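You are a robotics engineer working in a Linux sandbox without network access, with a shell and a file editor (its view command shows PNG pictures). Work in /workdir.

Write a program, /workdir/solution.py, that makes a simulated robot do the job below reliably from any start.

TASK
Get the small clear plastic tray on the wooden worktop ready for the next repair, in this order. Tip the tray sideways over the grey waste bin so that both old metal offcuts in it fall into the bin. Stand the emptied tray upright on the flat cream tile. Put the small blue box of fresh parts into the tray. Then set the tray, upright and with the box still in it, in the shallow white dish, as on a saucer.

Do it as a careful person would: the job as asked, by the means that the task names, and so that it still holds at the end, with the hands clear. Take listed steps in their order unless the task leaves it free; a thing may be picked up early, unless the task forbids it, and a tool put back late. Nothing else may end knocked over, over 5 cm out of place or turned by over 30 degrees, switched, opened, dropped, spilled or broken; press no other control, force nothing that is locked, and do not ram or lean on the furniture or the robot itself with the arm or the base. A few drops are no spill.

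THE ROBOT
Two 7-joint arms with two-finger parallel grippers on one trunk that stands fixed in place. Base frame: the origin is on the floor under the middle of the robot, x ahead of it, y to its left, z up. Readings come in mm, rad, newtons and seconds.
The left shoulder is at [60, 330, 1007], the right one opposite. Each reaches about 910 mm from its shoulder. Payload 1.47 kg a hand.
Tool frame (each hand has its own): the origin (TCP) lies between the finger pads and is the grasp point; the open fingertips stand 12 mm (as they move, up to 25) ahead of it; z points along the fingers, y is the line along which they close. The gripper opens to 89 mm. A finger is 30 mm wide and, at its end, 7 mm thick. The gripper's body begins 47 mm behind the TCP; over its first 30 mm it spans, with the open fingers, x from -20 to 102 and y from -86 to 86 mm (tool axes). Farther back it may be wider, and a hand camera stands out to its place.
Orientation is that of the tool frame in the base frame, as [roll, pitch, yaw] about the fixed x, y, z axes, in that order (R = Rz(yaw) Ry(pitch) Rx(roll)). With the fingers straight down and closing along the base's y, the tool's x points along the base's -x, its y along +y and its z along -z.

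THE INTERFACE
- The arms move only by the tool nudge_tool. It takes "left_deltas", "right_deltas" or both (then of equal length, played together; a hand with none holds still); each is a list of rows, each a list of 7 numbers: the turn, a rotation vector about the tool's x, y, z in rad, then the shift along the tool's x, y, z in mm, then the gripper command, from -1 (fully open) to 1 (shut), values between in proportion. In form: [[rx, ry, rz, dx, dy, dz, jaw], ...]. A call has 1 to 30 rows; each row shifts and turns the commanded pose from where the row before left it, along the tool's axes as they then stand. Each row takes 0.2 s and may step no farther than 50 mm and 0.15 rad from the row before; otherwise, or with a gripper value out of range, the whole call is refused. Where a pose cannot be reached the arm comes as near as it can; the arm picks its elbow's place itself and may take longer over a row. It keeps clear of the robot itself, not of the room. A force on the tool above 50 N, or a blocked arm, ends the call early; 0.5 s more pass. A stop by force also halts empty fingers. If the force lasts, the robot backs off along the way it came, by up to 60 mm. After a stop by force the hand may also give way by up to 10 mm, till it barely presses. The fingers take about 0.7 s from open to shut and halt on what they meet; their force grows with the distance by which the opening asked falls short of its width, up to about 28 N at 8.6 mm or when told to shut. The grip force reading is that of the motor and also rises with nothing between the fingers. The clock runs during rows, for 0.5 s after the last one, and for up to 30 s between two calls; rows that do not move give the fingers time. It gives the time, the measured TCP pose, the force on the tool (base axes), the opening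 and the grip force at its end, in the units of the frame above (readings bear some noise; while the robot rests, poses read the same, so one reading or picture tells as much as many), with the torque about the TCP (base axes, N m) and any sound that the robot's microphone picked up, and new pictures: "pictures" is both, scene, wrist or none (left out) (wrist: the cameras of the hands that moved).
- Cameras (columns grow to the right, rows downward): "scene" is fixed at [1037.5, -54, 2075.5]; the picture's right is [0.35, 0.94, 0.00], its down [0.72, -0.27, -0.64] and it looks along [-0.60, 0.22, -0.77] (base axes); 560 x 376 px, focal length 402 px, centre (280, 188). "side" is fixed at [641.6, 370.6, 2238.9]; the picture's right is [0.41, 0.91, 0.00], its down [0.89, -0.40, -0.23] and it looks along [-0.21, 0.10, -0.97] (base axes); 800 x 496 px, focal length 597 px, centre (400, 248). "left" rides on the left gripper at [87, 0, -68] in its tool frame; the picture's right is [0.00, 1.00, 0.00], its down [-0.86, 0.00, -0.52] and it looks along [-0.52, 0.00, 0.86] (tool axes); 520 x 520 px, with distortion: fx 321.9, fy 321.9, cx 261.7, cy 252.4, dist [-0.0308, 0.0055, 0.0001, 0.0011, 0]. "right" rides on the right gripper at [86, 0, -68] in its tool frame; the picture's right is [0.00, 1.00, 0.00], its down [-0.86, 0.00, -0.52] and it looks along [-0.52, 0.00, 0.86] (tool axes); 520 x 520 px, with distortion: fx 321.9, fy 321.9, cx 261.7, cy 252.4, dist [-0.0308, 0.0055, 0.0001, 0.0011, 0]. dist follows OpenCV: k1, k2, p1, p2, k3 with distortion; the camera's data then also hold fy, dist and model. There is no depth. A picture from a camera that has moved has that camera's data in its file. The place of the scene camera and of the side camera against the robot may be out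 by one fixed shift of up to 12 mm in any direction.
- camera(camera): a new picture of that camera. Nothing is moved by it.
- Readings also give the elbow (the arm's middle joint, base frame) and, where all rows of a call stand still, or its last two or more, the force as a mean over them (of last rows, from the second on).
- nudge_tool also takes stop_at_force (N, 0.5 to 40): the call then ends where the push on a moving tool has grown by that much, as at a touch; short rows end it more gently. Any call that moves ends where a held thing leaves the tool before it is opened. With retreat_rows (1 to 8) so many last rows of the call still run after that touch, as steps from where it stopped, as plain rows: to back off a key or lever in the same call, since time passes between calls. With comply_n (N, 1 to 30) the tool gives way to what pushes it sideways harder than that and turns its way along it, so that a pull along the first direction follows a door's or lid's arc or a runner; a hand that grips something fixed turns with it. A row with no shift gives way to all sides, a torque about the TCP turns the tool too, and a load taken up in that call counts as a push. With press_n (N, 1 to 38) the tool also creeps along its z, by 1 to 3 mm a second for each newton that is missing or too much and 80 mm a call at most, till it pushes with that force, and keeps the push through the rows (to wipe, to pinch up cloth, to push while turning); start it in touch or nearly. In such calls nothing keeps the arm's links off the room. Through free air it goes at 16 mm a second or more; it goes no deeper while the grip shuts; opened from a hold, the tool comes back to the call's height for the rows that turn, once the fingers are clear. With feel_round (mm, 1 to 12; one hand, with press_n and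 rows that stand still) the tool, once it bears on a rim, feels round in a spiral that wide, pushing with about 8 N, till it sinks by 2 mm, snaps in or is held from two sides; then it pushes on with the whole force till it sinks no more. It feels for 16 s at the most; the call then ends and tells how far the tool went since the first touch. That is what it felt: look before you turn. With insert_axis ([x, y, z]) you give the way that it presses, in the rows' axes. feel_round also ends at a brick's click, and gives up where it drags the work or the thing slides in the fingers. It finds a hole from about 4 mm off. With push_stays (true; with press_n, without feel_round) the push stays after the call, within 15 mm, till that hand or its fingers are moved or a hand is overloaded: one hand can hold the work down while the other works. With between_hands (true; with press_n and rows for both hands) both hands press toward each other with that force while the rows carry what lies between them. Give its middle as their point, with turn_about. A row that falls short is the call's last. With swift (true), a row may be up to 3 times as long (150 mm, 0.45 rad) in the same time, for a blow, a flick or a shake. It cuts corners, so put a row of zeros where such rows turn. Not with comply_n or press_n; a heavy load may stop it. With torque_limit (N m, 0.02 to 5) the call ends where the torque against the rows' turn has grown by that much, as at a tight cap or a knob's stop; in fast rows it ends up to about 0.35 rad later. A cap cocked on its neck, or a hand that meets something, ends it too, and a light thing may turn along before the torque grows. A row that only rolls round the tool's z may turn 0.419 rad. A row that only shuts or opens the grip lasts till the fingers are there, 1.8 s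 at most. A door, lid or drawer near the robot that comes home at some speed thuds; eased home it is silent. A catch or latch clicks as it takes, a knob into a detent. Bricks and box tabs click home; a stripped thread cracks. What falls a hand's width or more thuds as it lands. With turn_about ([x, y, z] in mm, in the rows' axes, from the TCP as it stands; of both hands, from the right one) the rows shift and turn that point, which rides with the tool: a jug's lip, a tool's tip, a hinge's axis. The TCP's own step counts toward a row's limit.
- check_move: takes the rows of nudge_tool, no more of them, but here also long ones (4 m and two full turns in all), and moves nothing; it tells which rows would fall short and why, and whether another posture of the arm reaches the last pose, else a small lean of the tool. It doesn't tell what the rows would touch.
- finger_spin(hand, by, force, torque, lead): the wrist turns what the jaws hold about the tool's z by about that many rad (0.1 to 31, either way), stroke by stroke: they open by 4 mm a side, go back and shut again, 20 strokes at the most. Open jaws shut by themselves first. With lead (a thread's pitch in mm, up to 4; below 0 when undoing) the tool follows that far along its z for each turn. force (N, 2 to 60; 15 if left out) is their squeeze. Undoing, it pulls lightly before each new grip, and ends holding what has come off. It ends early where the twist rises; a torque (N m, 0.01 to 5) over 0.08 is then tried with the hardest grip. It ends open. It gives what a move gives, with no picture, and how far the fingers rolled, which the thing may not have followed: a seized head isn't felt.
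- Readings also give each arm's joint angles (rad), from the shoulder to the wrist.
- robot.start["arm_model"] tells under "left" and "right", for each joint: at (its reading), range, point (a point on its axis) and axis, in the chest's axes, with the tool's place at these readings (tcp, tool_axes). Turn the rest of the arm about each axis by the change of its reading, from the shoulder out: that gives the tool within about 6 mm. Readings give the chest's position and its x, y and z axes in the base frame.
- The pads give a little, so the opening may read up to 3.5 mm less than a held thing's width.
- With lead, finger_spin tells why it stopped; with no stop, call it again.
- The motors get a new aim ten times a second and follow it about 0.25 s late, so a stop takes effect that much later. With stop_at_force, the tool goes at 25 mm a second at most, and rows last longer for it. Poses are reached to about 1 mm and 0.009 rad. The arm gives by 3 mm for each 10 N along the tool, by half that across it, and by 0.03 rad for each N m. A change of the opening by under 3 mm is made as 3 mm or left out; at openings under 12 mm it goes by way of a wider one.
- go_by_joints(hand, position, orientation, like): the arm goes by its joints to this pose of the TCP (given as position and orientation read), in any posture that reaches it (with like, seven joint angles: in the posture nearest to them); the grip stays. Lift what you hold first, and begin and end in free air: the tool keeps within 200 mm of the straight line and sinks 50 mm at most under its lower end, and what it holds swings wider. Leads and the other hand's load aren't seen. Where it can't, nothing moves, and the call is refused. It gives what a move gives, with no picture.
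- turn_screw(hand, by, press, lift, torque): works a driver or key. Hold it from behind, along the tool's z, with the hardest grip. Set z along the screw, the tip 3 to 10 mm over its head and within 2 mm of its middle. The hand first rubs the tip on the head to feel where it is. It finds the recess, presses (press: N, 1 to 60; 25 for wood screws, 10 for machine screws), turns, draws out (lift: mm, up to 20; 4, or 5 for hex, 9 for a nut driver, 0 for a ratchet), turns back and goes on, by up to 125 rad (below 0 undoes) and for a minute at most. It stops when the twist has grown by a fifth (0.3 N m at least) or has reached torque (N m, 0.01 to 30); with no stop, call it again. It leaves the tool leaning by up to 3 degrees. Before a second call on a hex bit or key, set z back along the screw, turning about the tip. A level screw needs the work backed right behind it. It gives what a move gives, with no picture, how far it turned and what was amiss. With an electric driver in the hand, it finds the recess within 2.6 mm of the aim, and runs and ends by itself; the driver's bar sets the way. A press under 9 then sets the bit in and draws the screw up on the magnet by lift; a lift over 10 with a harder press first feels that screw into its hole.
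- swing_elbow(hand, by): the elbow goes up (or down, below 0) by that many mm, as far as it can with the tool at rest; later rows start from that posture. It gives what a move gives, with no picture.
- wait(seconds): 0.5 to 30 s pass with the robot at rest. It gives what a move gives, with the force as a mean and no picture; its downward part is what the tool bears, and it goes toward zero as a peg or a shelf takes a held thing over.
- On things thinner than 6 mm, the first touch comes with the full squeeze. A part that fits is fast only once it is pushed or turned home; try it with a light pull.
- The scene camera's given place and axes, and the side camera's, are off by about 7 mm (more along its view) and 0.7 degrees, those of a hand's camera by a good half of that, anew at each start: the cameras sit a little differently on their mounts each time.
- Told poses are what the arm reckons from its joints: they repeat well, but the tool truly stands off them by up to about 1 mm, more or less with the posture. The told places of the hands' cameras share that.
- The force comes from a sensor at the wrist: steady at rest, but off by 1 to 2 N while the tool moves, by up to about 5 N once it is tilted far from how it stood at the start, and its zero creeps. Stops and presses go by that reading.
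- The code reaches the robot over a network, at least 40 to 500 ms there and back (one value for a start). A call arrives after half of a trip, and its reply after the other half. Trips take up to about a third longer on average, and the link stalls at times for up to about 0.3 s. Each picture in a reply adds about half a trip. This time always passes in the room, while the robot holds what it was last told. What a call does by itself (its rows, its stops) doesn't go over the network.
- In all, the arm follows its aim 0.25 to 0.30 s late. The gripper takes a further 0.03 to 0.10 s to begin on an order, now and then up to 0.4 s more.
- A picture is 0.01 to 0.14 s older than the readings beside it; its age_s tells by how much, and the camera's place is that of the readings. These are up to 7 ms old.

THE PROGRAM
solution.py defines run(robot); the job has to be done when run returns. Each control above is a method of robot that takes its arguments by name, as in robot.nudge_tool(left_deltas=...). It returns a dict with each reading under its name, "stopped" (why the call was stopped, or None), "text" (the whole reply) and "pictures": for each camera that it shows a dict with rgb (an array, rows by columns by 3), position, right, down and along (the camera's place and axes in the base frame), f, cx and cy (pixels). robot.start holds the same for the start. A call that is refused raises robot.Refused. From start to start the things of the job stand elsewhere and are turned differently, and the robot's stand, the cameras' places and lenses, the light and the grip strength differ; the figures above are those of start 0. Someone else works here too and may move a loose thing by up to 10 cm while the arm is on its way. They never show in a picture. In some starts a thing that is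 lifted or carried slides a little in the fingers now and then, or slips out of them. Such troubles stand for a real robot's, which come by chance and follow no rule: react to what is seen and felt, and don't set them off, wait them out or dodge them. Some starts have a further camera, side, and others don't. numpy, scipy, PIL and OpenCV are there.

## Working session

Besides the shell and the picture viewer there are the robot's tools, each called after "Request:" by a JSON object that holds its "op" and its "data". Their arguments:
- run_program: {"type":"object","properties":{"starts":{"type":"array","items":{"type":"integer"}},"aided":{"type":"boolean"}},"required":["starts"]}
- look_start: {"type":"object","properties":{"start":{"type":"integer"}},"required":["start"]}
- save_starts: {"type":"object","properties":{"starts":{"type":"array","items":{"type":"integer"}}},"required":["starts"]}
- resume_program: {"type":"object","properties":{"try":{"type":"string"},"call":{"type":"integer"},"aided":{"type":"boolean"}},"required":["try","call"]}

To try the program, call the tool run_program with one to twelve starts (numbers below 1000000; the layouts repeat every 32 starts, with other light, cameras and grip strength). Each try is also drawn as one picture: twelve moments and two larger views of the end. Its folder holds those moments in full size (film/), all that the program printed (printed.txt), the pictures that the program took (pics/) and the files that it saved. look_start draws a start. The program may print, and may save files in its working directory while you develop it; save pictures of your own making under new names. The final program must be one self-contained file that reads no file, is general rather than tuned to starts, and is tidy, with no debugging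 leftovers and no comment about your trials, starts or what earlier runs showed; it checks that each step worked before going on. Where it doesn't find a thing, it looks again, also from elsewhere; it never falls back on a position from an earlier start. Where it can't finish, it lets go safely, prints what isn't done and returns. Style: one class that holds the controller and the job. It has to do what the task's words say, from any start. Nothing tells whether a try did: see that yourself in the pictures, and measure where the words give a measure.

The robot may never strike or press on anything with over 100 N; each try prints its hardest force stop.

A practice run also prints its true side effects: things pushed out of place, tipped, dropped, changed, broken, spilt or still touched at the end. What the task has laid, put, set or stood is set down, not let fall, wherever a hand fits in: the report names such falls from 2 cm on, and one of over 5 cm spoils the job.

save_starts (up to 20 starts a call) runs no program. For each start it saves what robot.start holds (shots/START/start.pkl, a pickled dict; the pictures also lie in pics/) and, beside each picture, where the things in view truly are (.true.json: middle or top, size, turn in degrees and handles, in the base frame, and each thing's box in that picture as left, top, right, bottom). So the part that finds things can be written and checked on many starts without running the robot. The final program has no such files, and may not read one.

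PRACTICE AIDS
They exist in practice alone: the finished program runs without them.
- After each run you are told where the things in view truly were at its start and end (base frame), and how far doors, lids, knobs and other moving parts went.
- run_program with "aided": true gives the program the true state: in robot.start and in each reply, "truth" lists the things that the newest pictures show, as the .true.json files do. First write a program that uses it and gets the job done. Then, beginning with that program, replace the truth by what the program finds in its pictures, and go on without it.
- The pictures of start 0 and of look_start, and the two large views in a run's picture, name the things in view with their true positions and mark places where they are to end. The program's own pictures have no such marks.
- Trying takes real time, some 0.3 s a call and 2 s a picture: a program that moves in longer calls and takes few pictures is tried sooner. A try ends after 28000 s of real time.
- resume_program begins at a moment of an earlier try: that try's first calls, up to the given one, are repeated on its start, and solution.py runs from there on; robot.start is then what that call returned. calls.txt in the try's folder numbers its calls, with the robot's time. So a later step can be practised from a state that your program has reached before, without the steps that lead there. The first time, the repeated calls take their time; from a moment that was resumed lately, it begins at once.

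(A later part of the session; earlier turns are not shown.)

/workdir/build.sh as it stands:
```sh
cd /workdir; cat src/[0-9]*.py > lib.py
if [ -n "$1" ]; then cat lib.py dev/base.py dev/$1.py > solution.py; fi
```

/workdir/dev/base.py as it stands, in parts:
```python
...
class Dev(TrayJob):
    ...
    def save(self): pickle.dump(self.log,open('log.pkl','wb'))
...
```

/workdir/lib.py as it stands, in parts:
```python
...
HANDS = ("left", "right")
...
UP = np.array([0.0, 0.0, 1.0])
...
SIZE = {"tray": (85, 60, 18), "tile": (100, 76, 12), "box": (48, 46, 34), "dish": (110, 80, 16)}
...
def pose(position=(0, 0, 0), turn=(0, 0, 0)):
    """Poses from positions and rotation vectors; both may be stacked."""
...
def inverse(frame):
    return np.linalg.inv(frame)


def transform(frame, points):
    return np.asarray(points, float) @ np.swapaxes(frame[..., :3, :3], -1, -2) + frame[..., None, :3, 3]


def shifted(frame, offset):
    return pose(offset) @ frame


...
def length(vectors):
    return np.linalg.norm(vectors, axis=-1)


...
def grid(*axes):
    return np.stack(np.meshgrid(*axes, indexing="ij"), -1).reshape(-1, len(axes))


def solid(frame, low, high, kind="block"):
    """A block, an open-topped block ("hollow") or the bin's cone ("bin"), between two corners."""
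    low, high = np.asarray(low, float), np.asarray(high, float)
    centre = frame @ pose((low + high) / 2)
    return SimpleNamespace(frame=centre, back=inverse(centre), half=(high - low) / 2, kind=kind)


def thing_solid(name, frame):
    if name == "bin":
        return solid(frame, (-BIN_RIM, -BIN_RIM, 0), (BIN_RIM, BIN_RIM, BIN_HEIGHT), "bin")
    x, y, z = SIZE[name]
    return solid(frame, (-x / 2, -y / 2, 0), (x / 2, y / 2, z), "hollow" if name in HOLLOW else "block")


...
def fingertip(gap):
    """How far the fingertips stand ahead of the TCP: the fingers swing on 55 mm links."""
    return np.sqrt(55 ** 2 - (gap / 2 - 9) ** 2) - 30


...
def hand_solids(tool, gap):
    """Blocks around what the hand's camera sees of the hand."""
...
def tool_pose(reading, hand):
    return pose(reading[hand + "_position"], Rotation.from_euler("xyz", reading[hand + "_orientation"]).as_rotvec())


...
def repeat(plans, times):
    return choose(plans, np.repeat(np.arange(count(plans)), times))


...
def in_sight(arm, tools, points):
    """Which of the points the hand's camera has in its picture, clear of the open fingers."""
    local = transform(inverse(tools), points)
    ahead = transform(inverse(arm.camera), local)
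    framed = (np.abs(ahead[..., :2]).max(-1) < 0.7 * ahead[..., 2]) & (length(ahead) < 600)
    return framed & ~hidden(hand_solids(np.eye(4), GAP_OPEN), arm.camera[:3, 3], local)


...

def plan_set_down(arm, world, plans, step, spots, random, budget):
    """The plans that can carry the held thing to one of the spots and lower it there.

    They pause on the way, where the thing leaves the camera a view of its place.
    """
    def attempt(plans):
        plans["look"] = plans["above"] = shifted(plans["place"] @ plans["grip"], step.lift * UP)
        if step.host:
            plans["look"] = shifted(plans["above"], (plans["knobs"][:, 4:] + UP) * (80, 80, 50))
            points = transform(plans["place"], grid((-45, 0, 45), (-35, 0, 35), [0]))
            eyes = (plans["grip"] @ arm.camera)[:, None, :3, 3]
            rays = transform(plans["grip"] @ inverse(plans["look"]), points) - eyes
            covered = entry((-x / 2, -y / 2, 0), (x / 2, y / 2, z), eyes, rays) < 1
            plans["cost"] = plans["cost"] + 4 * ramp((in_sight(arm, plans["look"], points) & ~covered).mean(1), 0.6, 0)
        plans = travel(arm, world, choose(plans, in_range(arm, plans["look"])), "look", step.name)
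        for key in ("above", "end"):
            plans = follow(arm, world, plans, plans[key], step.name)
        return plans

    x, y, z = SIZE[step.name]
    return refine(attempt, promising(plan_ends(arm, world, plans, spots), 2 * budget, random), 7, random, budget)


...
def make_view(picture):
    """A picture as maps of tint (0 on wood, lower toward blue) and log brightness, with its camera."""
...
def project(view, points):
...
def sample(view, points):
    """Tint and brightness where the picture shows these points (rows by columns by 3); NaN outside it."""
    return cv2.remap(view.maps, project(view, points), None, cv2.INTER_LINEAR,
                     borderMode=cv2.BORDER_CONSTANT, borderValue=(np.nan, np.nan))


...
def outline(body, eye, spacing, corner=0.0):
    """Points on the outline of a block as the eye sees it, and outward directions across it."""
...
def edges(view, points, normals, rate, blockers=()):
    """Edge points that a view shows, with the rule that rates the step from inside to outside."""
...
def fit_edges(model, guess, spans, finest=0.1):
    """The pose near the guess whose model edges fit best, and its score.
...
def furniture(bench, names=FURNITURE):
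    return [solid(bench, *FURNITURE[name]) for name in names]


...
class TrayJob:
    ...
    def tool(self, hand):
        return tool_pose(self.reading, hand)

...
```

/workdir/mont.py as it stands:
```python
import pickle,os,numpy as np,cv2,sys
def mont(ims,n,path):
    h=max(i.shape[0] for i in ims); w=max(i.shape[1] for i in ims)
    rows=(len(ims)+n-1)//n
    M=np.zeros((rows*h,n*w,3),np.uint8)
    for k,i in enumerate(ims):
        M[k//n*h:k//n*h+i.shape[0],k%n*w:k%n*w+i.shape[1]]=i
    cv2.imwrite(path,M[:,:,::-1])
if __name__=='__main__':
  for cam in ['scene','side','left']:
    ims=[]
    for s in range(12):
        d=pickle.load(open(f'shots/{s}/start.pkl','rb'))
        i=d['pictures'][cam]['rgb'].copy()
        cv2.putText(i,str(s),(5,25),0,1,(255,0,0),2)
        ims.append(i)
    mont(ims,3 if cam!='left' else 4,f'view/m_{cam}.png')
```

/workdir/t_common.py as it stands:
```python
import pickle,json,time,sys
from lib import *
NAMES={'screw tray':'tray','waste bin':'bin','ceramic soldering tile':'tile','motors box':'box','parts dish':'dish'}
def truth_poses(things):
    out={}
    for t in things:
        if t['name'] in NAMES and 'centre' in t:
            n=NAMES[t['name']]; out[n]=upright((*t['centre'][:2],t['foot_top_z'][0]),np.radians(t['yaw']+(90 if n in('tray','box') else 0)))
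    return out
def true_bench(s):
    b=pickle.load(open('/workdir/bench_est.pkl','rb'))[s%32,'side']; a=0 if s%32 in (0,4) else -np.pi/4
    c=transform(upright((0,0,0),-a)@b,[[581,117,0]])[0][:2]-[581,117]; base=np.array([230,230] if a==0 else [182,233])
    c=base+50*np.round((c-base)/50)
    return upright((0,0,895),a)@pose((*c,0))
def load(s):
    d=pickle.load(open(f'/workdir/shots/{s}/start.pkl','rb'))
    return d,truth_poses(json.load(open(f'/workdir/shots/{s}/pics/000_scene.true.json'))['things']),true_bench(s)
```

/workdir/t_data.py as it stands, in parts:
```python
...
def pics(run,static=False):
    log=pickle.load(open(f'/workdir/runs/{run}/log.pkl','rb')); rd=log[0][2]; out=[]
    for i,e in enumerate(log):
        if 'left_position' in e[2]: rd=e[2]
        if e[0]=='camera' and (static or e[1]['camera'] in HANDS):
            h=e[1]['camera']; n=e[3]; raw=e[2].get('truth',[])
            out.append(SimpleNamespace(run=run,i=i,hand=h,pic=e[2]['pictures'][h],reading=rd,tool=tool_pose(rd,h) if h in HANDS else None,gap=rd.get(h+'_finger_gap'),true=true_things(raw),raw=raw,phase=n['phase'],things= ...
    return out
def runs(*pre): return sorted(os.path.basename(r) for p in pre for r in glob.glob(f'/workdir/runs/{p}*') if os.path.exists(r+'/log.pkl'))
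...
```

View /workdir/view/m.png

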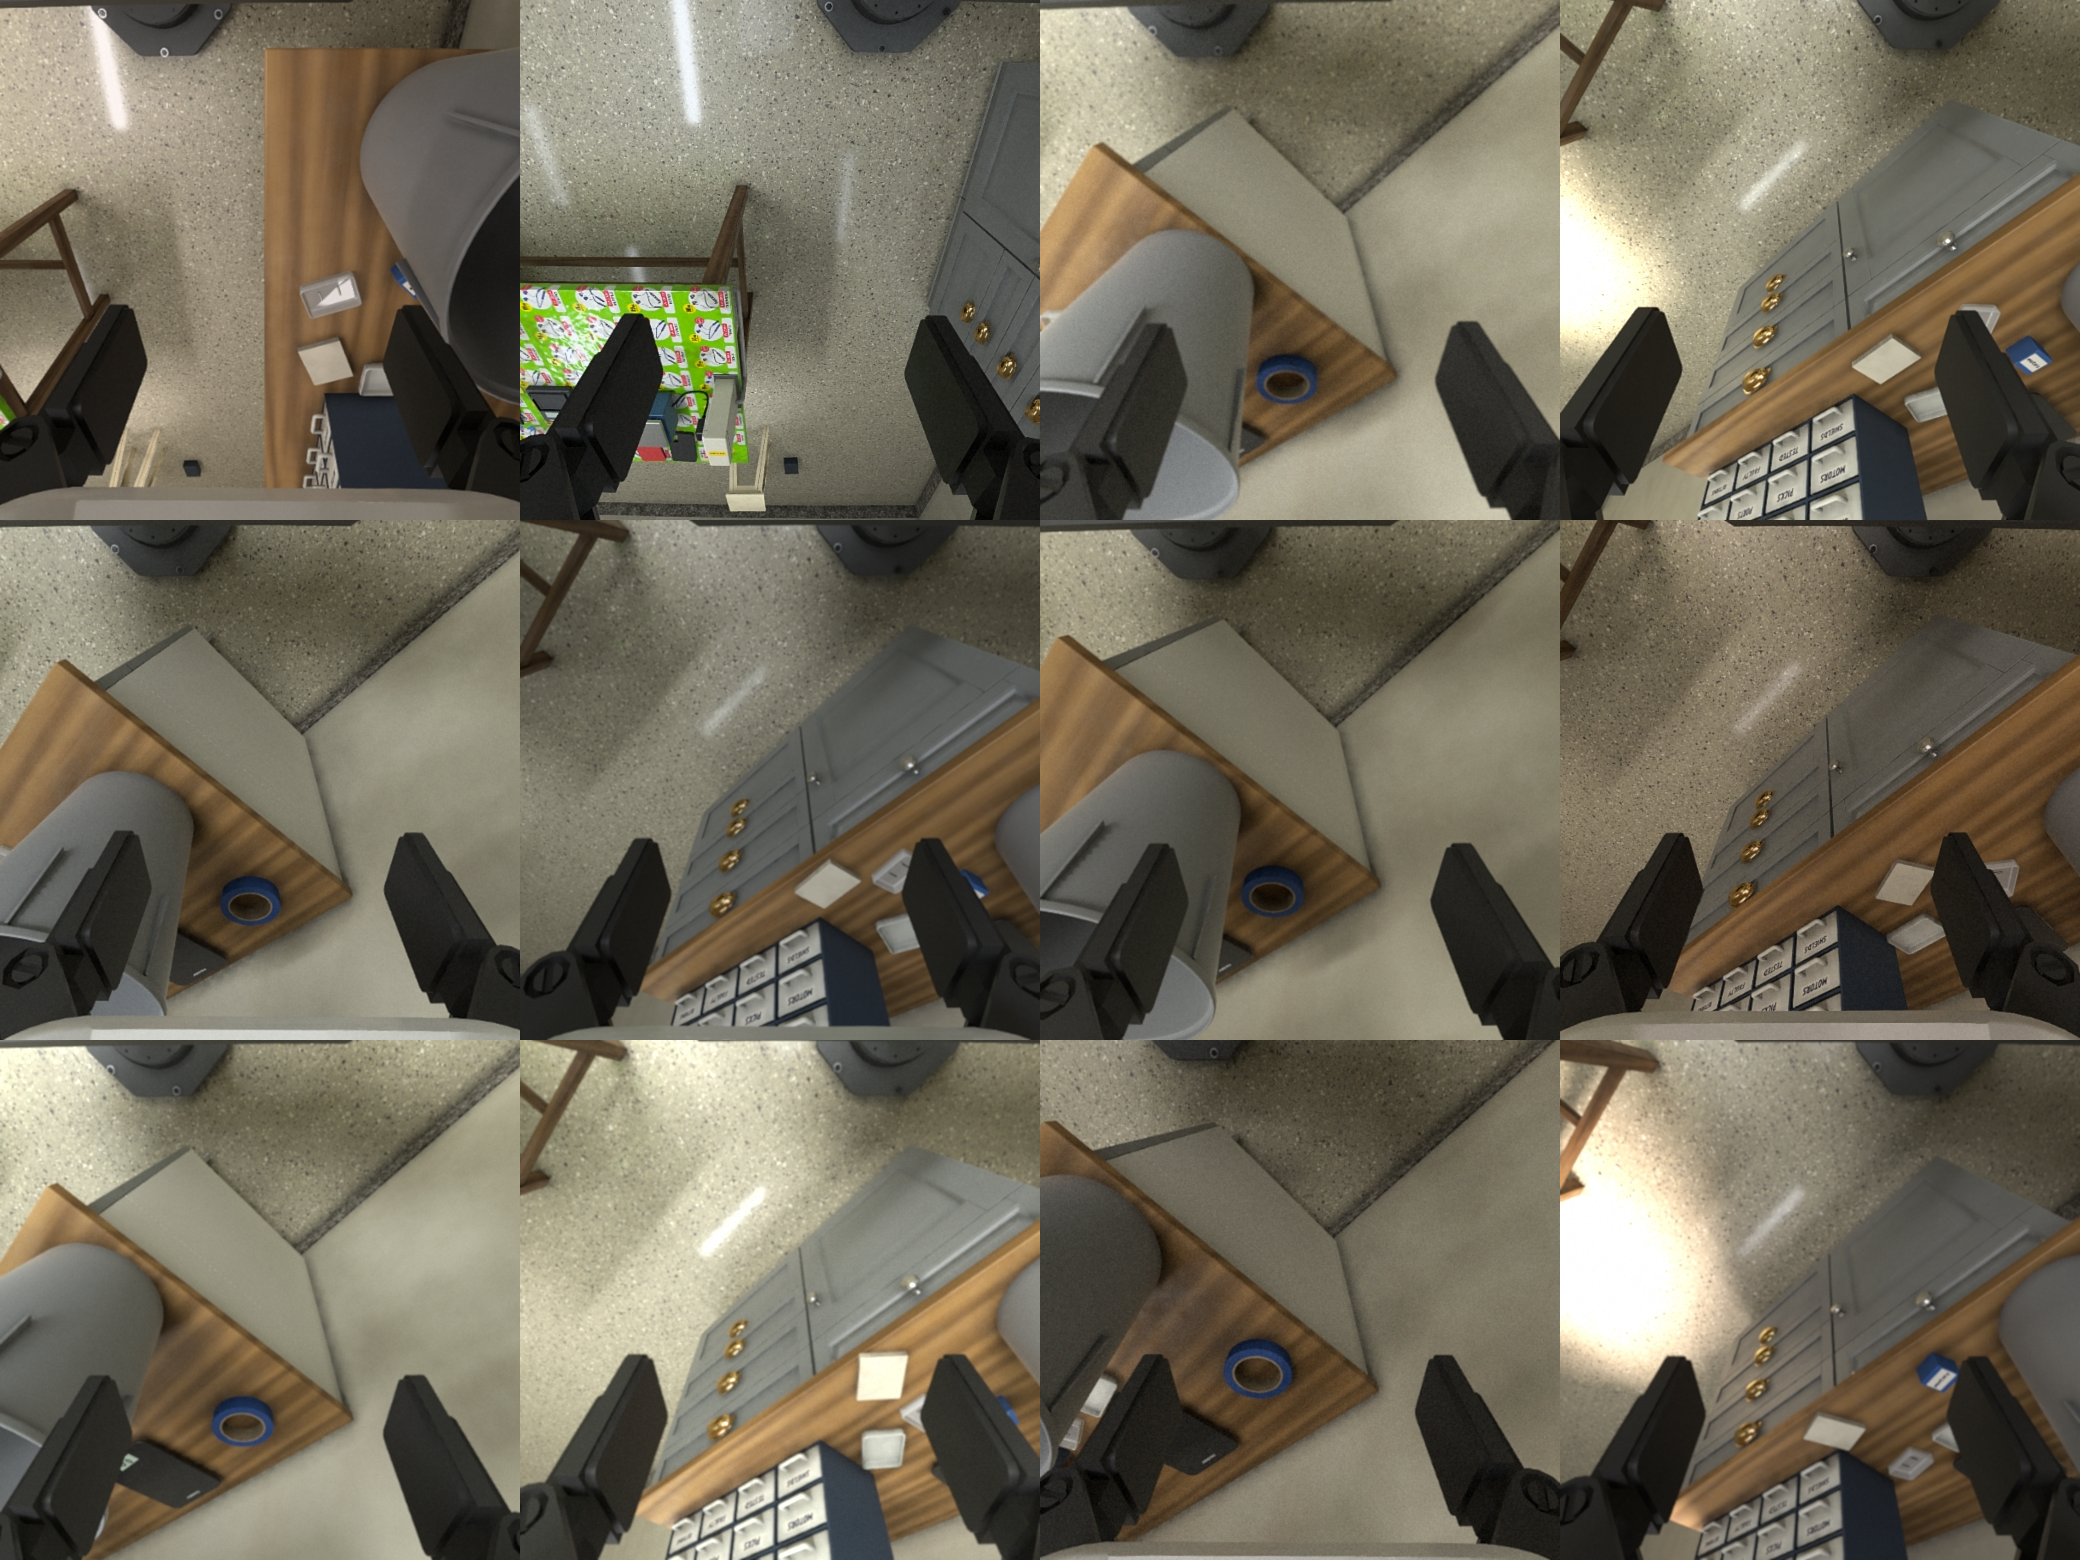

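```bash
cd /workdir && cat > t_dbg.py <<'E'
from t_data import *
from mont import mont
ims=[]
for s,h in ((0,'right'),(3,'left'),(10,'right')):
    d,_,_=load(s); p=d['pictures'][h]; v=make_view(p); T=tool_pose(d,h); g=d[h+'_finger_gap']; tip=fingertip(g)
    for side in (-1,1):
        c=project(v,transform(T,[(0,side*50,-10)]))[0]; k=4; r=85
        M=np.array([[k,0,k*(r-c[0])],[0,k,k*(r-c[1])]],float)
        im=cv2.warpAffine((255*(p['rgb']/255)**0.55).astype(np.uint8),M,(2*r*k,2*r*k),flags=cv2.INTER_CUBIC)
        for lo,hi in (((-15,g/2,tip-9),(15,g/2+7,tip)),((-15,g/2,tip-42),(15,g/2+12,tip-9))):
            P=grid(*zip(lo,hi))*(1,side,1); q=project(v,transform(T,P))@M[:,:2].T+M[:,2]
            for i in range(8):
                for j in (1,2,4):
                    if not i&j: cv2.line(im,tuple(q[i].round().astype(int)),tuple(q[i|j].round().astype(int)),(255,0,0),1)
        ims.append(im)
mont(ims[0::2]+ims[1::2],3,'view/m.png')
E
python t_dbg.py
```

```text
(no output)
```

View /workdir/view/m.png

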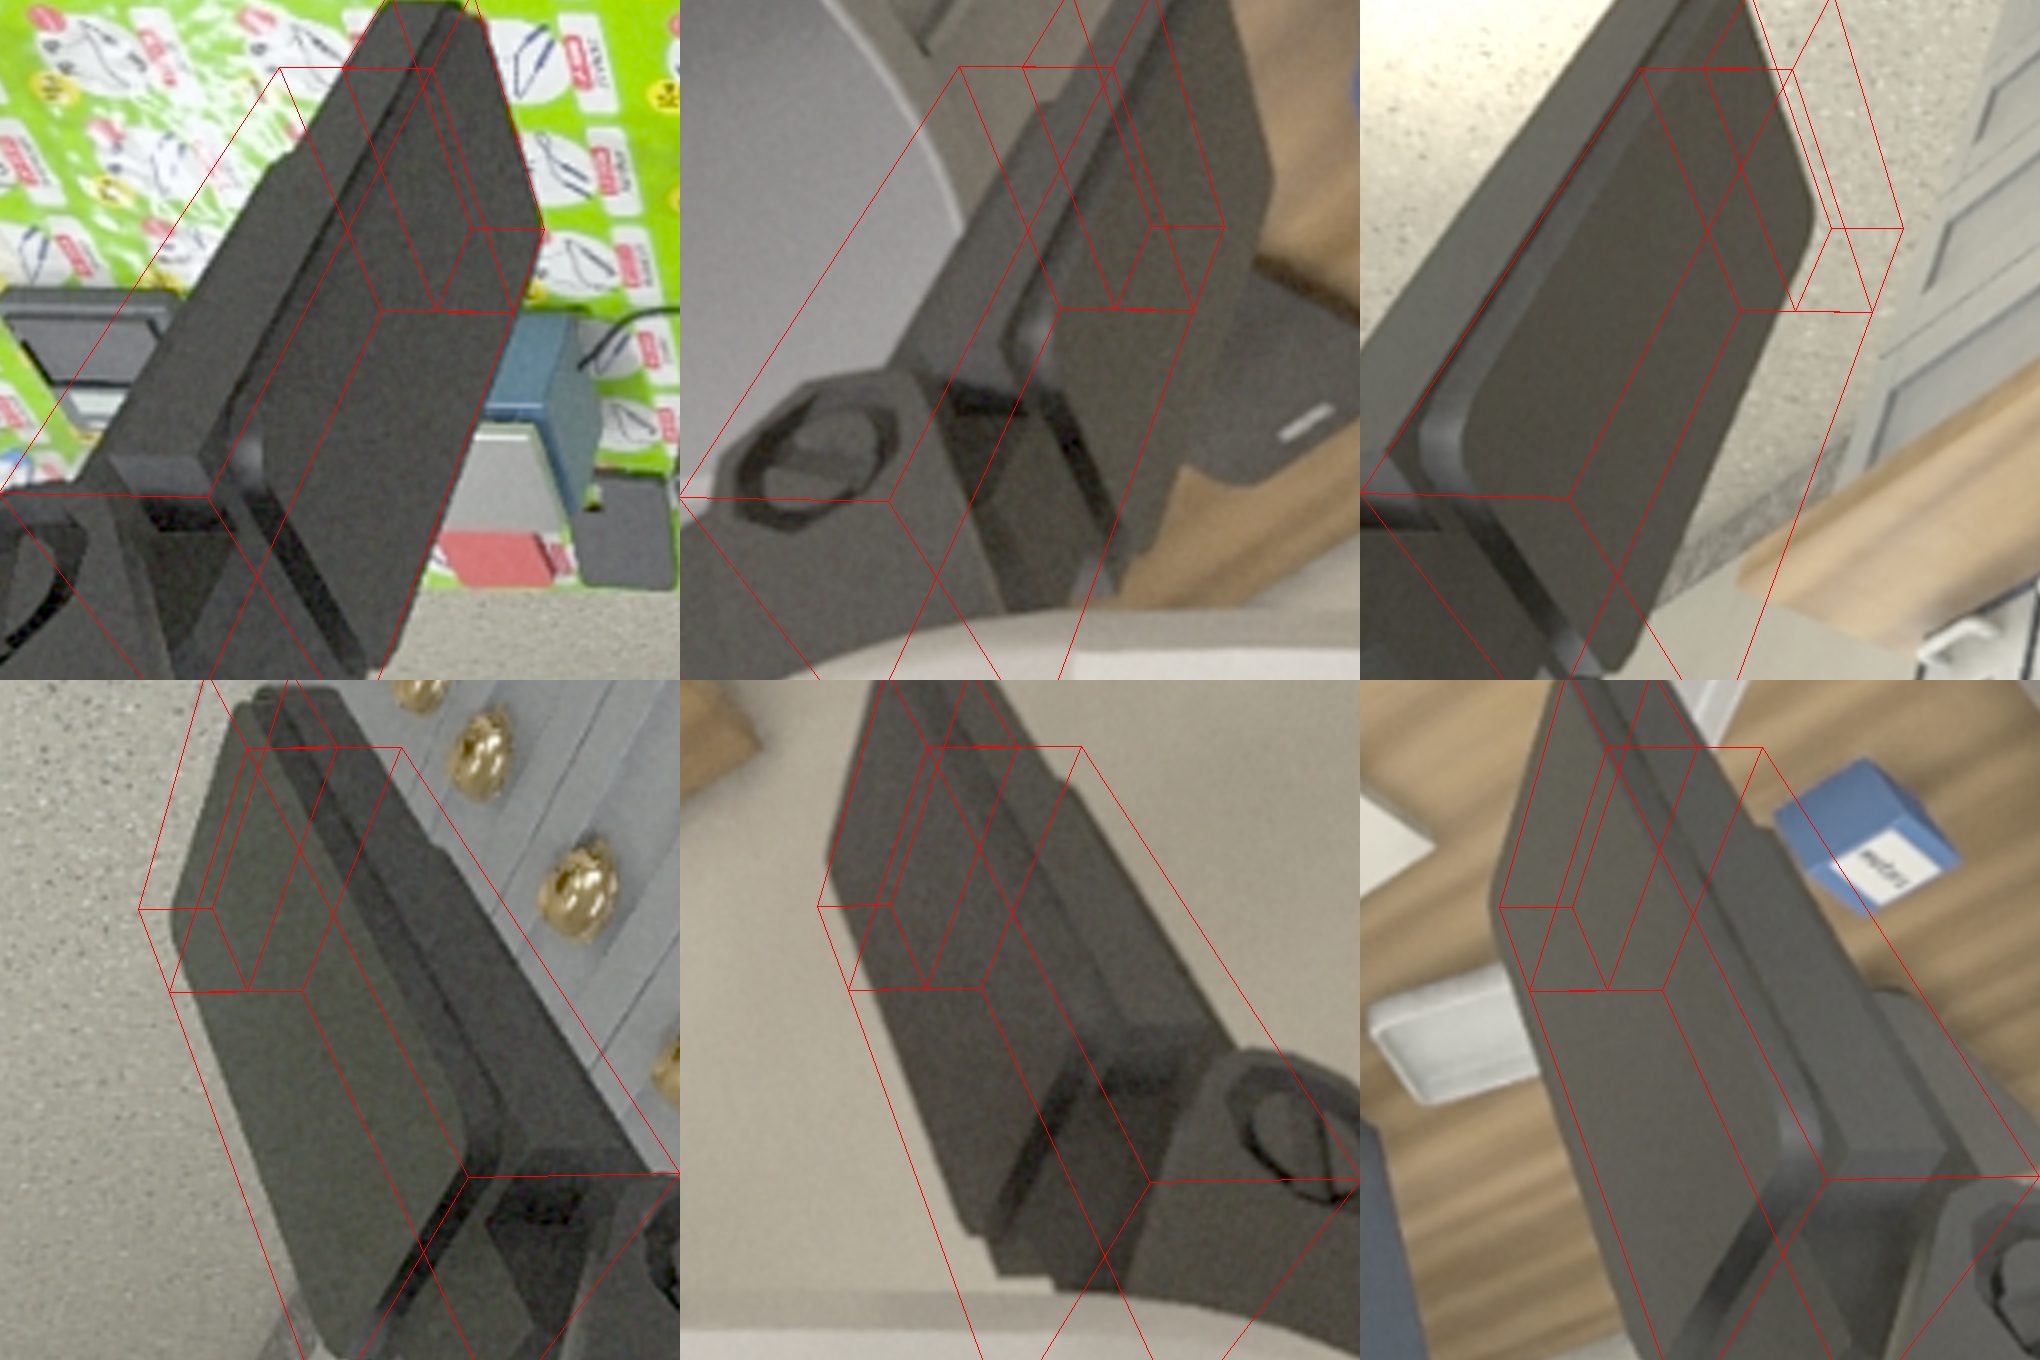

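```bash
cd /workdir && export OMP_NUM_THREADS=1 OPENBLAS_NUM_THREADS=1 && cat > t_fing.py <<'E'
from t_data import *
S=list(range(31))+list(range(32,40))
data=[]
for s in S:
    d,_,_=load(s)
    for h in HANDS: data.append((make_view(d['pictures'][h]),tool_pose(d,h),d[h+'_finger_gap']))
# lines: start, end, outward (finger frame: y from the inner face, z from the tip)
L=np.array([[(-14.5,0,-4),(-14.5,0,-36),(-1,0,0)],[(-11,0,-.3),(11,0,-.3),(0,0,1)],[(14,1.5,-1),(14,5,-1),(0,0,1)],[(14,6.5,-3),(14,6.5,-14),(0,1,0)],[(14,8,-19),(14,9,-36),(0,1,0)]],float)
N=(12,10,4,6,8)
def pts(T,g,eye):
    P=[];Nn=[];K=[]
    for side in (-1,1):
        for k,((a,b,o),n) in enumerate(zip(L,N)):
            p=transform(T,(np.linspace(a,b,n)+(0,g/2,fingertip(g)))*(1,side,1)); dd=T[:3,:3]@((b-a)*(1,side,1)); oo=T[:3,:3]@(o*(1,side,1))
            c=np.cross(dd,p-eye); c*=(np.sign(c@oo)/length(c))[:,None]; P.append(p);Nn.append(c);K+=[(k,t,c_@oo) for t,c_ in zip(np.linspace(0,1,n),c)]
    return np.concatenate(P),np.concatenate(Nn),np.array(K)
for it in range(5):
    D=[];R=[];SC=[]
    for v,T,g in data:
        f,sc=fit_edges(lambda F:[edges(v,*pts(F,g,v.camera[:3,3])[:2],to_brighter)],T,(12,12,12,0,0,0),0.05)
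        D.append((inverse(T)@f)[:3,3]);SC.append(sc)
    D=np.array(D); m=D.mean(0); print('mean',m,'sd',D.std(0),'max',np.abs(D).max(0),'score',np.percentile(SC,[0,10,50]))
    for (v,T,g),d in zip(data,D):
        P,Nn,K=pts(T@pose(d),g,v.camera[:3,3]); o=np.linspace(-2,2,41)
        prof=np.exp(sample(v,P[:,None]+o[None,:,None]*Nn[:,None])[...,1]); gr=np.nan_to_num(prof[:,4:]-prof[:,:-4])
        R.append(np.column_stack([K,o[2:-2][gr.argmax(1)]]))
    R=np.concatenate(R)
    for k in range(len(L)):
        r=R[R[:,0]==k]; ts=np.unique(r[:,1]); med=np.array([np.median(r[r[:,1]==t,3]/r[r[:,1]==t,2]) for t in ts]); c=np.polyfit(ts,med,1)
        if it==4: print(k,med)
        L[k,0]+=L[k,2]*c[1]; L[k,1]+=L[k,2]*(c[0]+c[1])
print(L[:,:2].reshape(-1,6)); np.save('fing_D.npy',D)
E
time python t_fing.py
```

```text
mean [ 0.76  0.2  -0.22] sd [3.13 2.04 4.15] max [ 8.19  5.06 15.59] score [0.48 0.52 0.58]
mean [ 0.69  0.2  -0.39] sd [3.21 2.05 4.19] max [ 8.44  4.75 15.91] score [0.57 0.61 0.69]
mean [ 0.65  0.2  -0.53] sd [3.21 2.05 4.19] max [ 8.5   4.78 16.06] score [0.56 0.61 0.69]
mean [ 0.62  0.2  -0.67] sd [3.21 2.05 4.19] max [ 8.53  4.78 16.28] score [0.56 0.61 0.69]
mean [ 0.6   0.2  -0.82] sd [3.22 2.05 4.18] max [ 8.56  4.75 16.44] score [0.56 0.6  0.68]
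0 [-0.24 -0.24  0.    0.    0.    0.    0.    0.24  0.24  0.25  0.25 -0.99]
1 [0.   0.   0.18 0.   0.   0.2  0.2  0.2  0.2  0.2 ]
2 [0.14 0.15 0.15 0.15]
3 [0. 0. 0. 0. 0. 0.]
4 [0.12 0.12 0.   0.   0.   0.   0.   0.  ]
[[-15.84   0.    -4.   -15.29   0.   -36.  ]
 [-11.     0.     0.34  11.     0.     0.5 ]
 [ 14.     1.5    0.05  14.     5.     0.16]
 [ 14.     7.49  -3.    14.     7.49 -14.  ]
 [ 14.     8.55 -19.    14.     8.57 -36.  ]]
real	0m9.575s
user	0m9.457s
sys	0m0.096s
```

```bash
cd /workdir && export OMP_NUM_THREADS=1 OPENBLAS_NUM_THREADS=1
cat > src/32_find.py <<'E'


# Stretches of a finger's outline in its camera, from the middle of its pad's end: both ends and the way outward.
FINGER_EDGES = np.array([((-15.2, 0, -4), (-14.8, 0, -34), (-1, 0, 0)), ((-11, 0, -0.3), (11, 0, -0.3), (0, 0, 1)),
                         ((14.6, 1.5, -0.6), (14.6, 5, -0.6), (0, 0, 1)), ((14.6, 7.5, -3), (14.6, 7.5, -14), (0, 1, 0)),
                         ((14.6, 8.5, -19), (14.6, 8.5, -36), (0, 1, 0))])


def across(points, along, outward, eye):
    """Directions that cross an edge as the eye sees it, on its outward side."""
    normals = np.cross(along, points - eye)
    return normals * (np.sign((normals * outward).sum(-1)) / length(normals))[..., None]


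def camera_shift(view, tool, gap):
    """How far the hand's camera sits from its told place, in tool axes, judged by the open fingers."""
    lines = np.concatenate([FINGER_EDGES, FINGER_EDGES * (1, -1, 1)])
    first, last, outward = np.moveaxis(np.repeat(lines, 8, 0), 1, 0)
    points = first + np.resize(np.linspace(0, 1, 8), len(first))[:, None] * (last - first)
    points += np.outer(np.repeat((1, -1), len(first) // 2), (0, gap / 2, 0)) + fingertip(gap) * UP
    normals = across(points, last - first, outward, (inverse(tool) @ view.camera)[:3, 3]) @ tool[:3, :3].T
    found, _ = fit_edges(lambda frame: [edges(view, transform(frame, points), normals, to_brighter)], tool, (14, 14, 14, 0, 0, 0), 0.05)
    return -(inverse(tool) @ found)[:3, 3]
E
sh build.sh; cat >> t_data.py <<'E'
_cal={}
def cal(p):
    if (p.run,p.hand) not in _cal: _cal[p.run,p.hand]=camera_shift(make_view(p.start['pictures'][p.hand]),tool_pose(p.start,p.hand),p.start[p.hand+'_finger_gap'])
    return _cal[p.run,p.hand]
def view_of(p):
    v=make_view(p.pic); v.camera=shifted(v.camera,p.tool[:3,:3]@cal(p)); v.blockers=hand_solids(p.tool,p.gap); return v
def draw_box(im,M,v,F,size,col=(255,0,0)):
    x,y,z=size; P=grid((-x/2,x/2),(-y/2,y/2),(0,z)); q=project(v,transform(F,P))@M[:,:2].T+M[:,2]
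    for i in range(8):
        for j in (1,2,4):
            if not i&j:
                a,b=q[i],q[i|j]
                for t0,t1 in ((0,.25),(.75,1)): cv2.line(im,tuple((16*(a+(b-a)*t0)).round().astype(int).tolist()),tuple((16*(a+(b-a)*t1)).round().astype(int).tolist()),col,1,cv2.LINE_AA,4)
def zoom(p,v,centre,mm=75,px=480):
    c=project(v,[centre])[0]; r=mm*v.focal[0]/(inverse(v.camera)@np.append(centre,1))[2]; k=px/2/r
    M=np.array([[k,0,k*(r-c[0])],[0,k,k*(r-c[1])]],float)
    return cv2.warpAffine(p.pic['rgb'],M,(px,px),flags=cv2.INTER_CUBIC),M
E
cat > t_dbg.py <<'E'
from t_data import *
from mont import mont
ims={n:[] for n in SIZE}
for r in runs('013'):
    done=set()
    for p in pics(r):
        v=view_of(p)
        for n in SIZE:
            if n in done or n not in p.true or (p.held and p.held.name==n): continue
            F=p.true[n].frame
            if abs(F[2,3]-895)>1 or length(F[:3,3]-v.camera[:3,3])>280: continue
            pts,_=outline(thing_solid(n,F),v.camera[:3,3],8)
            if in_sight(SimpleNamespace(camera=inverse(p.tool)@v.camera),p.tool,pts).mean()<0.9 or (p.held and n!='tile'): continue
            im,M=zoom(p,v,F[:3,3]+8*UP,SIZE[n][0]*.7+5); draw_box(im,M,v,F,SIZE[n]); ims[n].append(im); done.add(n)
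print({n:len(v) for n,v in ims.items()})
mont(sum([(v+v+v+v)[:4] for v in ims.values()],[]),4,'view/m.png')
E
python t_dbg.py
```

```text
{'tray': 10, 'tile': 10, 'box': 10, 'dish': 7}
```

View /workdir/view/m.png

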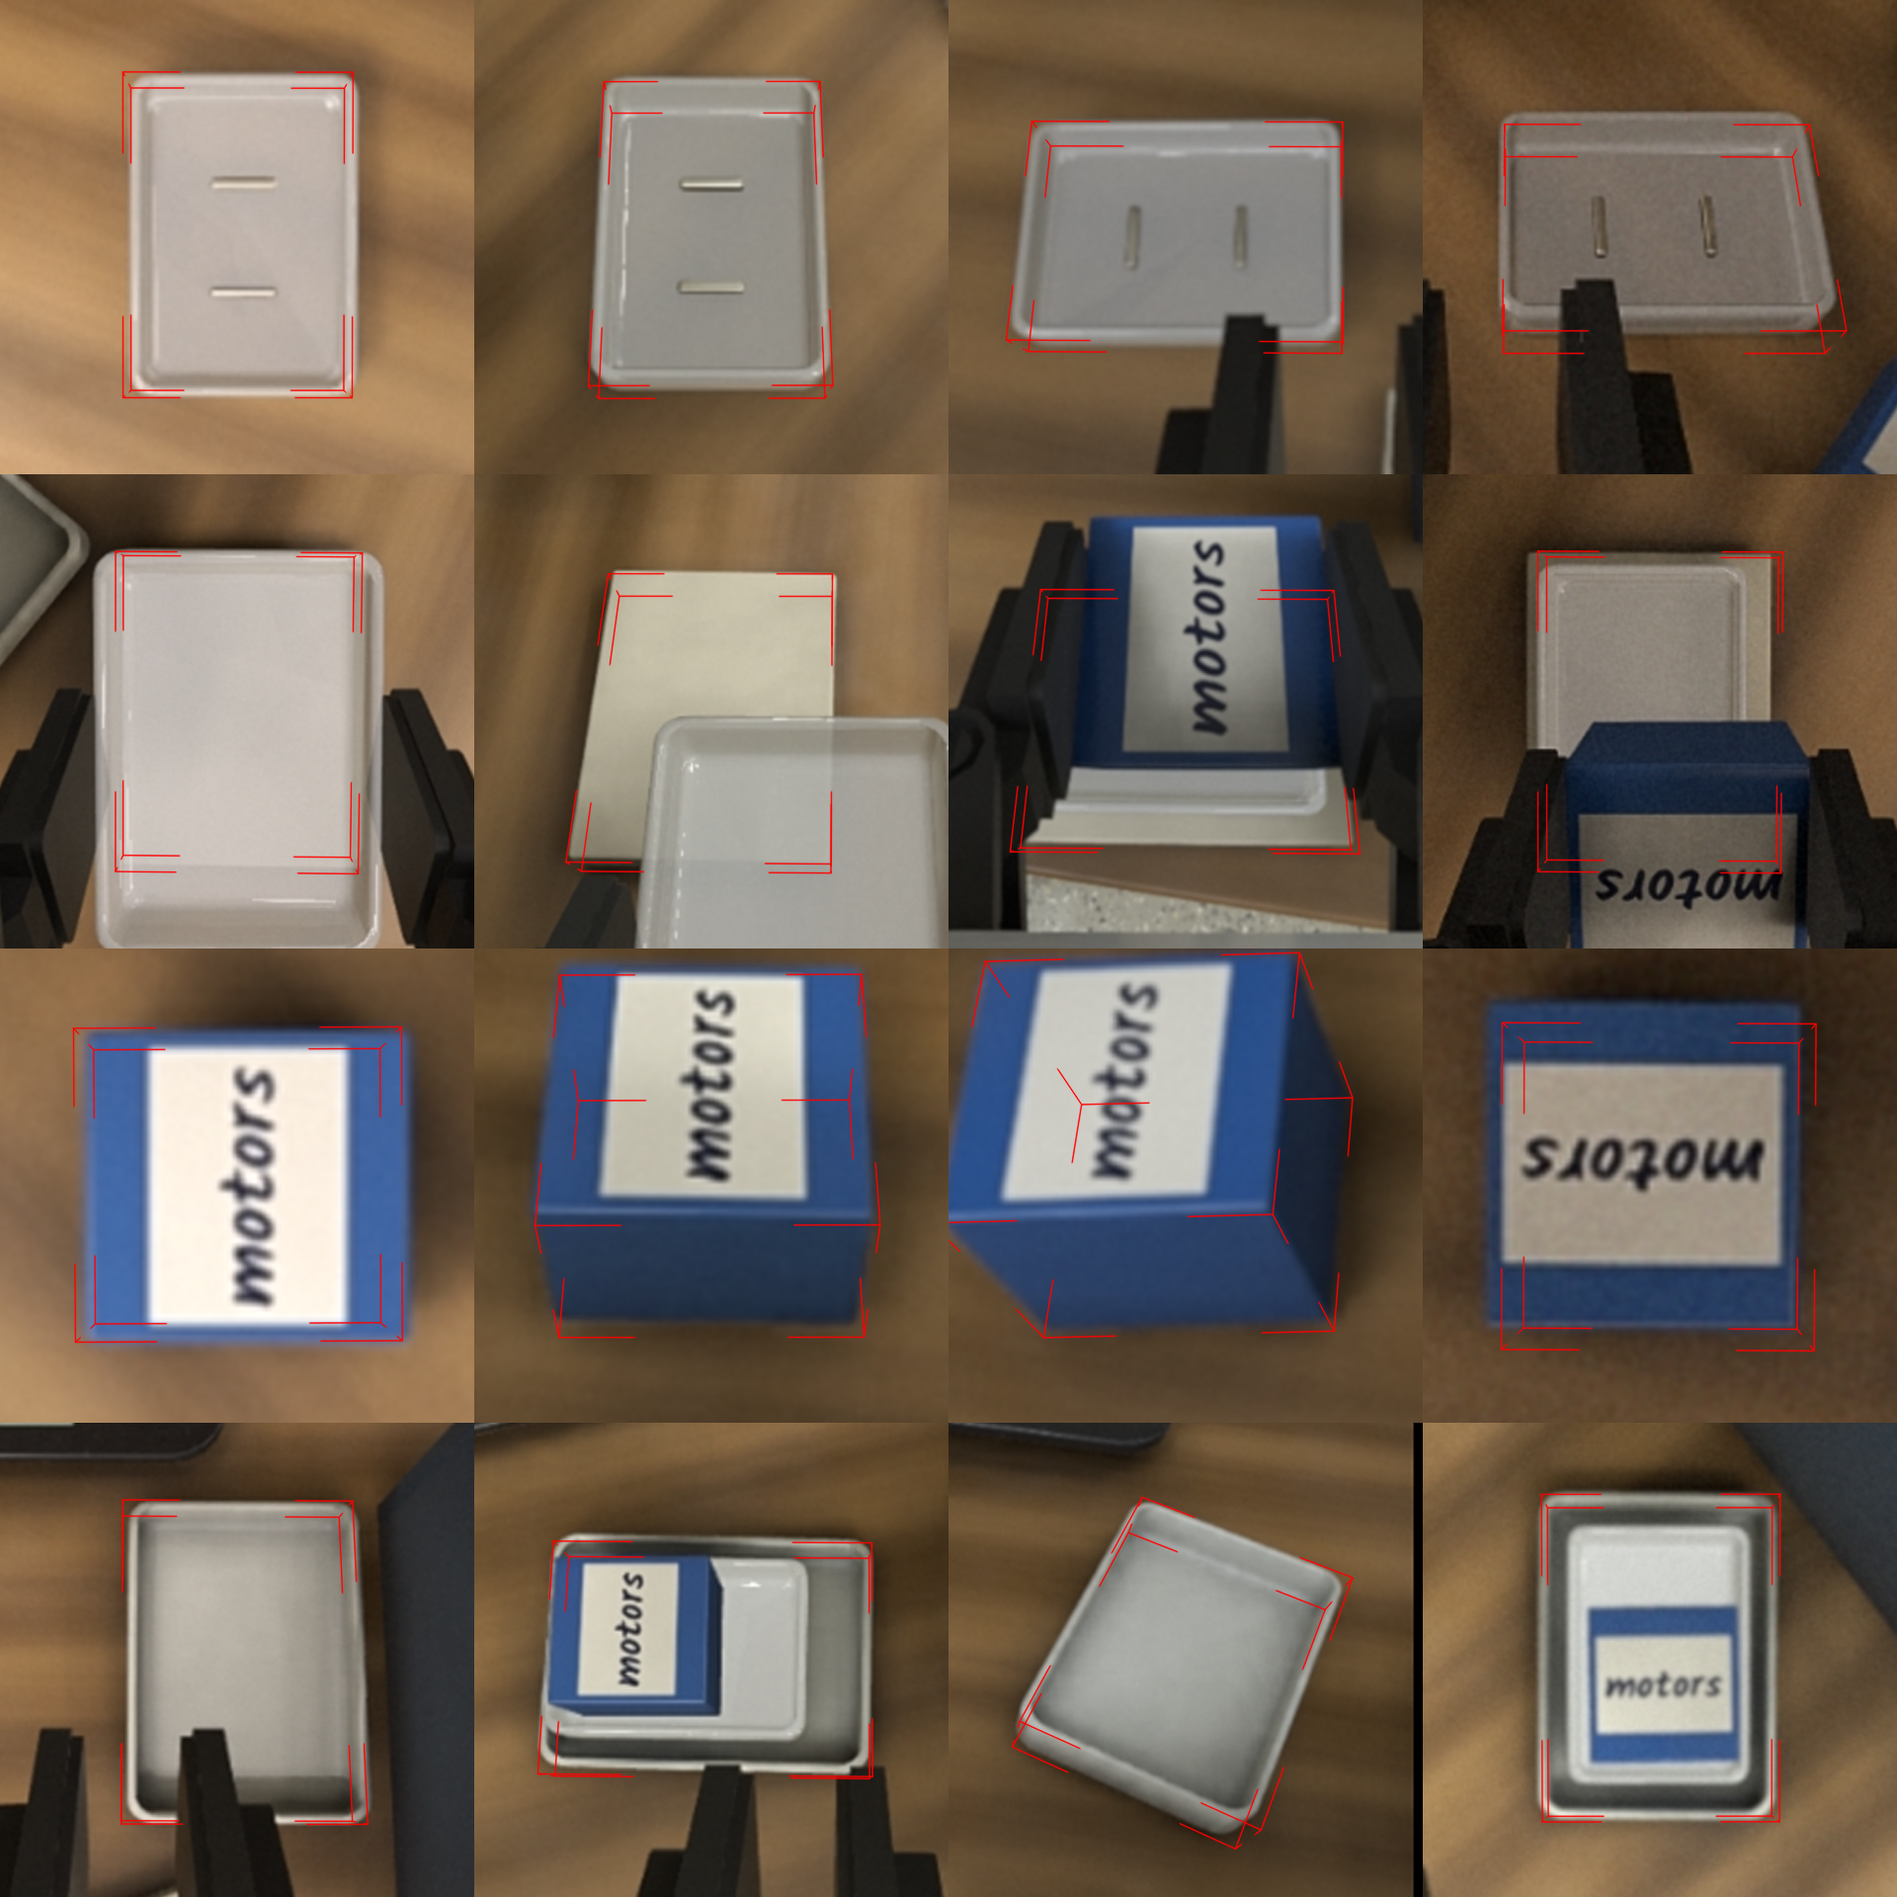

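```bash
cd /workdir && export OMP_NUM_THREADS=1 OPENBLAS_NUM_THREADS=1 && cat > t_rot.py <<'E'
from t_data import *
# truth-based camera rotation about the fingers, per run and hand; and a finger-only estimate
def finger_model(view,tool,gap):
    lines = np.concatenate([FINGER_EDGES, FINGER_EDGES * (1, -1, 1)])
    first, last, outward = np.moveaxis(np.repeat(lines, 12, 0), 1, 0)
    points = first + np.resize(np.linspace(0, 1, 12), len(first))[:, None] * (last - first)
    points += np.outer(np.repeat((1, -1), len(first) // 2), (0, gap / 2, 0)) + fingertip(gap) * UP
    return points,across(points, last - first, outward, (inverse(tool) @ view.camera)[:3, 3])
def measure(v,P,N,ch,sign,reach):
    px=length(P-v.camera[:3,3])/v.focal[0]; o=np.linspace(-reach,reach,int(reach*8)+1)
    prof=sample(v,P[:,None]+(o[None]*px[:,None])[...,None]*N[:,None])[...,ch]
    if ch==1: prof=np.exp(prof)
    gr=np.nan_to_num(sign*(prof[:,6:]-prof[:,:-6])); k=np.clip(gr.argmax(1),1,gr.shape[1]-2); i=np.arange(len(P))
    a,b,c=gr[i,k-1],gr[i,k],gr[i,k+1]; sub=np.clip((a-c)/(2*(a-2*b+c)-1e-9),-1,1)
    return (o[3:-3][k]+sub*.25)*px,b,px
out={}
for r in runs('009','012','013'):
  ps=pics(r)
  for h in HANDS:
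    pp=[p for p in ps if p.hand==h]
    if len(pp)<6: continue
    st=pp[0].start; T0=tool_pose(st,h); x=np.zeros(6); x[:3]=cal(pp[0]); res=[]
    V=[make_view(p.pic) for p in pp]; C=[v.camera for v in V]; v0=make_view(st['pictures'][h]); c0=v0.camera
    for mode in ('truth','finger'):
      x=np.zeros(6); x[:3]=cal(pp[0])
      for it in range(5):
        A=[];B=[];W=[]; X=pose(x[:3],x[3:])
        v0.camera=T0@X@inverse(T0)@c0; P,N=finger_model(v0,T0,st[h+'_finger_gap']); d,b,px=measure(v0,transform(T0,P),N@T0[:3,:3].T,1,1,3)
        A.append(-np.hstack([N,np.cross(P,N)]));B.append(d);W.append((b>0.05)/(px*0.5)/np.sqrt(1+(d/px/0.5)**2))
        for p,v,c in zip(pp,V,C) if mode=='truth' else ():
            v.camera=p.tool@X@inverse(p.tool)@c; v.blockers=hand_solids(p.tool,p.gap)
            if p.held: v.blockers.append(solid(p.tool@inverse(p.held.grip),(-55,-45,-10),(55,45,45)))
            for n in ('box','tile'):
                if n not in p.true or abs(p.true[n].frame[2,3]-895)>1 or (p.held and p.held.name==n): continue
                e=edges(v,*outline(thing_solid(n,p.true[n].frame),v.camera[:3,3],6),None,[thing_solid(m,t.frame) for m,t in p.true.items() if m!=n]+furniture(p.bench,['cabinet','shelf']))
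                if len(e.points)<5: continue
                N=e.steps/length(e.steps)[:,None]; d,b,px=measure(v,e.points,N,0,1,7 if it<2 else 4)
                P=transform(inverse(p.tool),e.points); N=N@p.tool[:3,:3]
                A.append(-np.hstack([N,np.cross(P,N)]));B.append(d);W.append((b>0.12)/(px+1.5)/np.sqrt(1+(d/(px+1)/(3 if it<2 else 1))**2))
        A,B,W=map(np.concatenate,(A,B,W)); pr=np.diag([0,0,0,1/.01,1/.01,1/.01])*(1 if mode=='finger' else .3)
        x=x+np.linalg.lstsq(np.vstack([A*W[:,None],pr]),np.append(B*W,-pr@x),rcond=None)[0]
      res.append(x)
    out[r,h]=res[0]
    print(r,h[0],res[0][:3],np.degrees(res[0][3:]),'| finger',res[1][:3]-res[0][:3],np.degrees(res[1][3:]))
pickle.dump(out,open('cam_true.pkl','wb'))
E
time python t_rot.py
```

```text
009_start0 l [-1.48 -0.69 -2.34] [0.57 0.01 0.31] | finger [ 0.01 -0.04  0.01] [0.44 0.34 0.23]
009_start3 r [ 7.13 -0.34 -7.29] [ 0.38 -0.38 -0.37] | finger [-0.16  0.01 -0.07] [ 0.36  0.96 -0.35]
012_start1 r [ 0.51  0.02 -3.15] [-0.    0.15 -0.28] | finger [ 0.    0.06 -0.01] [ 0.1   0.34 -0.16]
012_start2 r [-1.11 -2.52  2.34] [-0.22 -0.18 -0.16] | finger [0.04 0.18 0.02] [0.3  0.19 0.34]
012_start4 l [ 5.37  1.58 -0.72] [ 0.1  -0.15  0.47] | finger [-0.01 -0.37 -0.1 ] [-0.63  0.94 -0.15]
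012_start5 r [ 3.71  1.17 -5.49] [-0.   -0.11 -0.26] | finger [-0.11  0.   -0.  ] [-0.02  0.87 -0.26]
012_start6 r [-4.31  0.   -2.35] [-0.16 -0.41 -0.38] | finger [-0.    0.04  0.02] [ 0.01 -0.72 -0.29]
012_start8 r [ 0.43  0.54 -6.48] [-0.24  0.38 -0.65] | finger [-0.02  0.05  0.01] [-0.02  0.36 -0.57]
013_start0 l [-1.49 -0.69 -2.35] [0.64 0.   0.32] | finger [ 0.01 -0.04  0.02] [0.44 0.34 0.23]
013_start10 r [-7.15  4.21  4.99] [ 0.09 -0.57 -0.62] | finger [ 0.01 -0.1  -0.15] [-0.23 -1.14 -0.9 ]
013_start11 r [ 2.8  -2.4  -1.03] [ 0.07 -0.25  0.11] | finger [ 0.01  0.23 -0.03] [0.5  0.62 0.52]
013_start12 r [ 3.36  1.76 -3.67] [-0.71 -0.27 -0.58] | finger [-0.04  0.25  0.01] [-0.24  0.52 -0.15]
013_start13 r [-4.69 -4.83  5.93] [-0.06 -0.2  -0.17] | finger [ 0.1   0.09 -0.03] [ 0.25 -0.04  0.15]
013_start2 r [-1.11 -2.54  2.35] [-0.22 -0.19 -0.18] | finger [0.04 0.2  0.01] [0.3  0.19 0.34]
013_start5 r [ 3.73  1.14 -5.5 ] [-0.03 -0.1  -0.3 ] | finger [-0.13  0.03  0.  ] [-0.02  0.87 -0.26]
013_start6 r [-4.3  -0.01 -2.37] [-0.15 -0.5  -0.43] | finger [-0.01  0.05  0.04] [ 0.02 -0.7  -0.29]
013_start7 r [-5.91 -2.09 -7.05] [-0.29  0.03  0.05] | finger [ 0.04  0.17 -0.03] [ 0.16 -0.3   0.4 ]
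013_start9 r [-0.25 -0.36  3.53] [ 0.75 -0.28  0.29] | finger [ 0.01 -0.07  0.01] [ 0.49 -0.08  0.07]
real	0m9.896s
user	0m9.740s
sys	0m0.132s
```

```bash
cd /workdir && export OMP_NUM_THREADS=1 OPENBLAS_NUM_THREADS=1 && cat > t_dbg.py <<'E'
from t_data import *
from mont import mont
ct=pickle.load(open('cam_true.pkl','rb'))
ims=[]
for r in runs('013','012_start1','012_start4','012_start8','009_start3'):
    k=0
    for p in pics(r):
        if 'tray' not in p.true or (p.held and p.held.name=='tray') or abs(p.true['tray'].frame[2,3]-907)>1.5: continue
        if not(p.held and p.phase=='set_down'): continue
        v=view_of(p); F=p.true['tray'].frame
        k+=1
        if k in(2,3):
            im,M=zoom(p,v,F[:3,3]+8*UP,70,340); draw_box(im,M,v,F,SIZE['tray']); cv2.putText(im,f'{r[4:]} {p.i} {length(F[:3,3]-v.camera[:3,3]):.0f}',(3,15),0,.5,(255,255,0),1); ims.append(im)
print(len(ims)); mont(ims[:30],6,'view/m.png')
E
python t_dbg.py
```

```text
24
```

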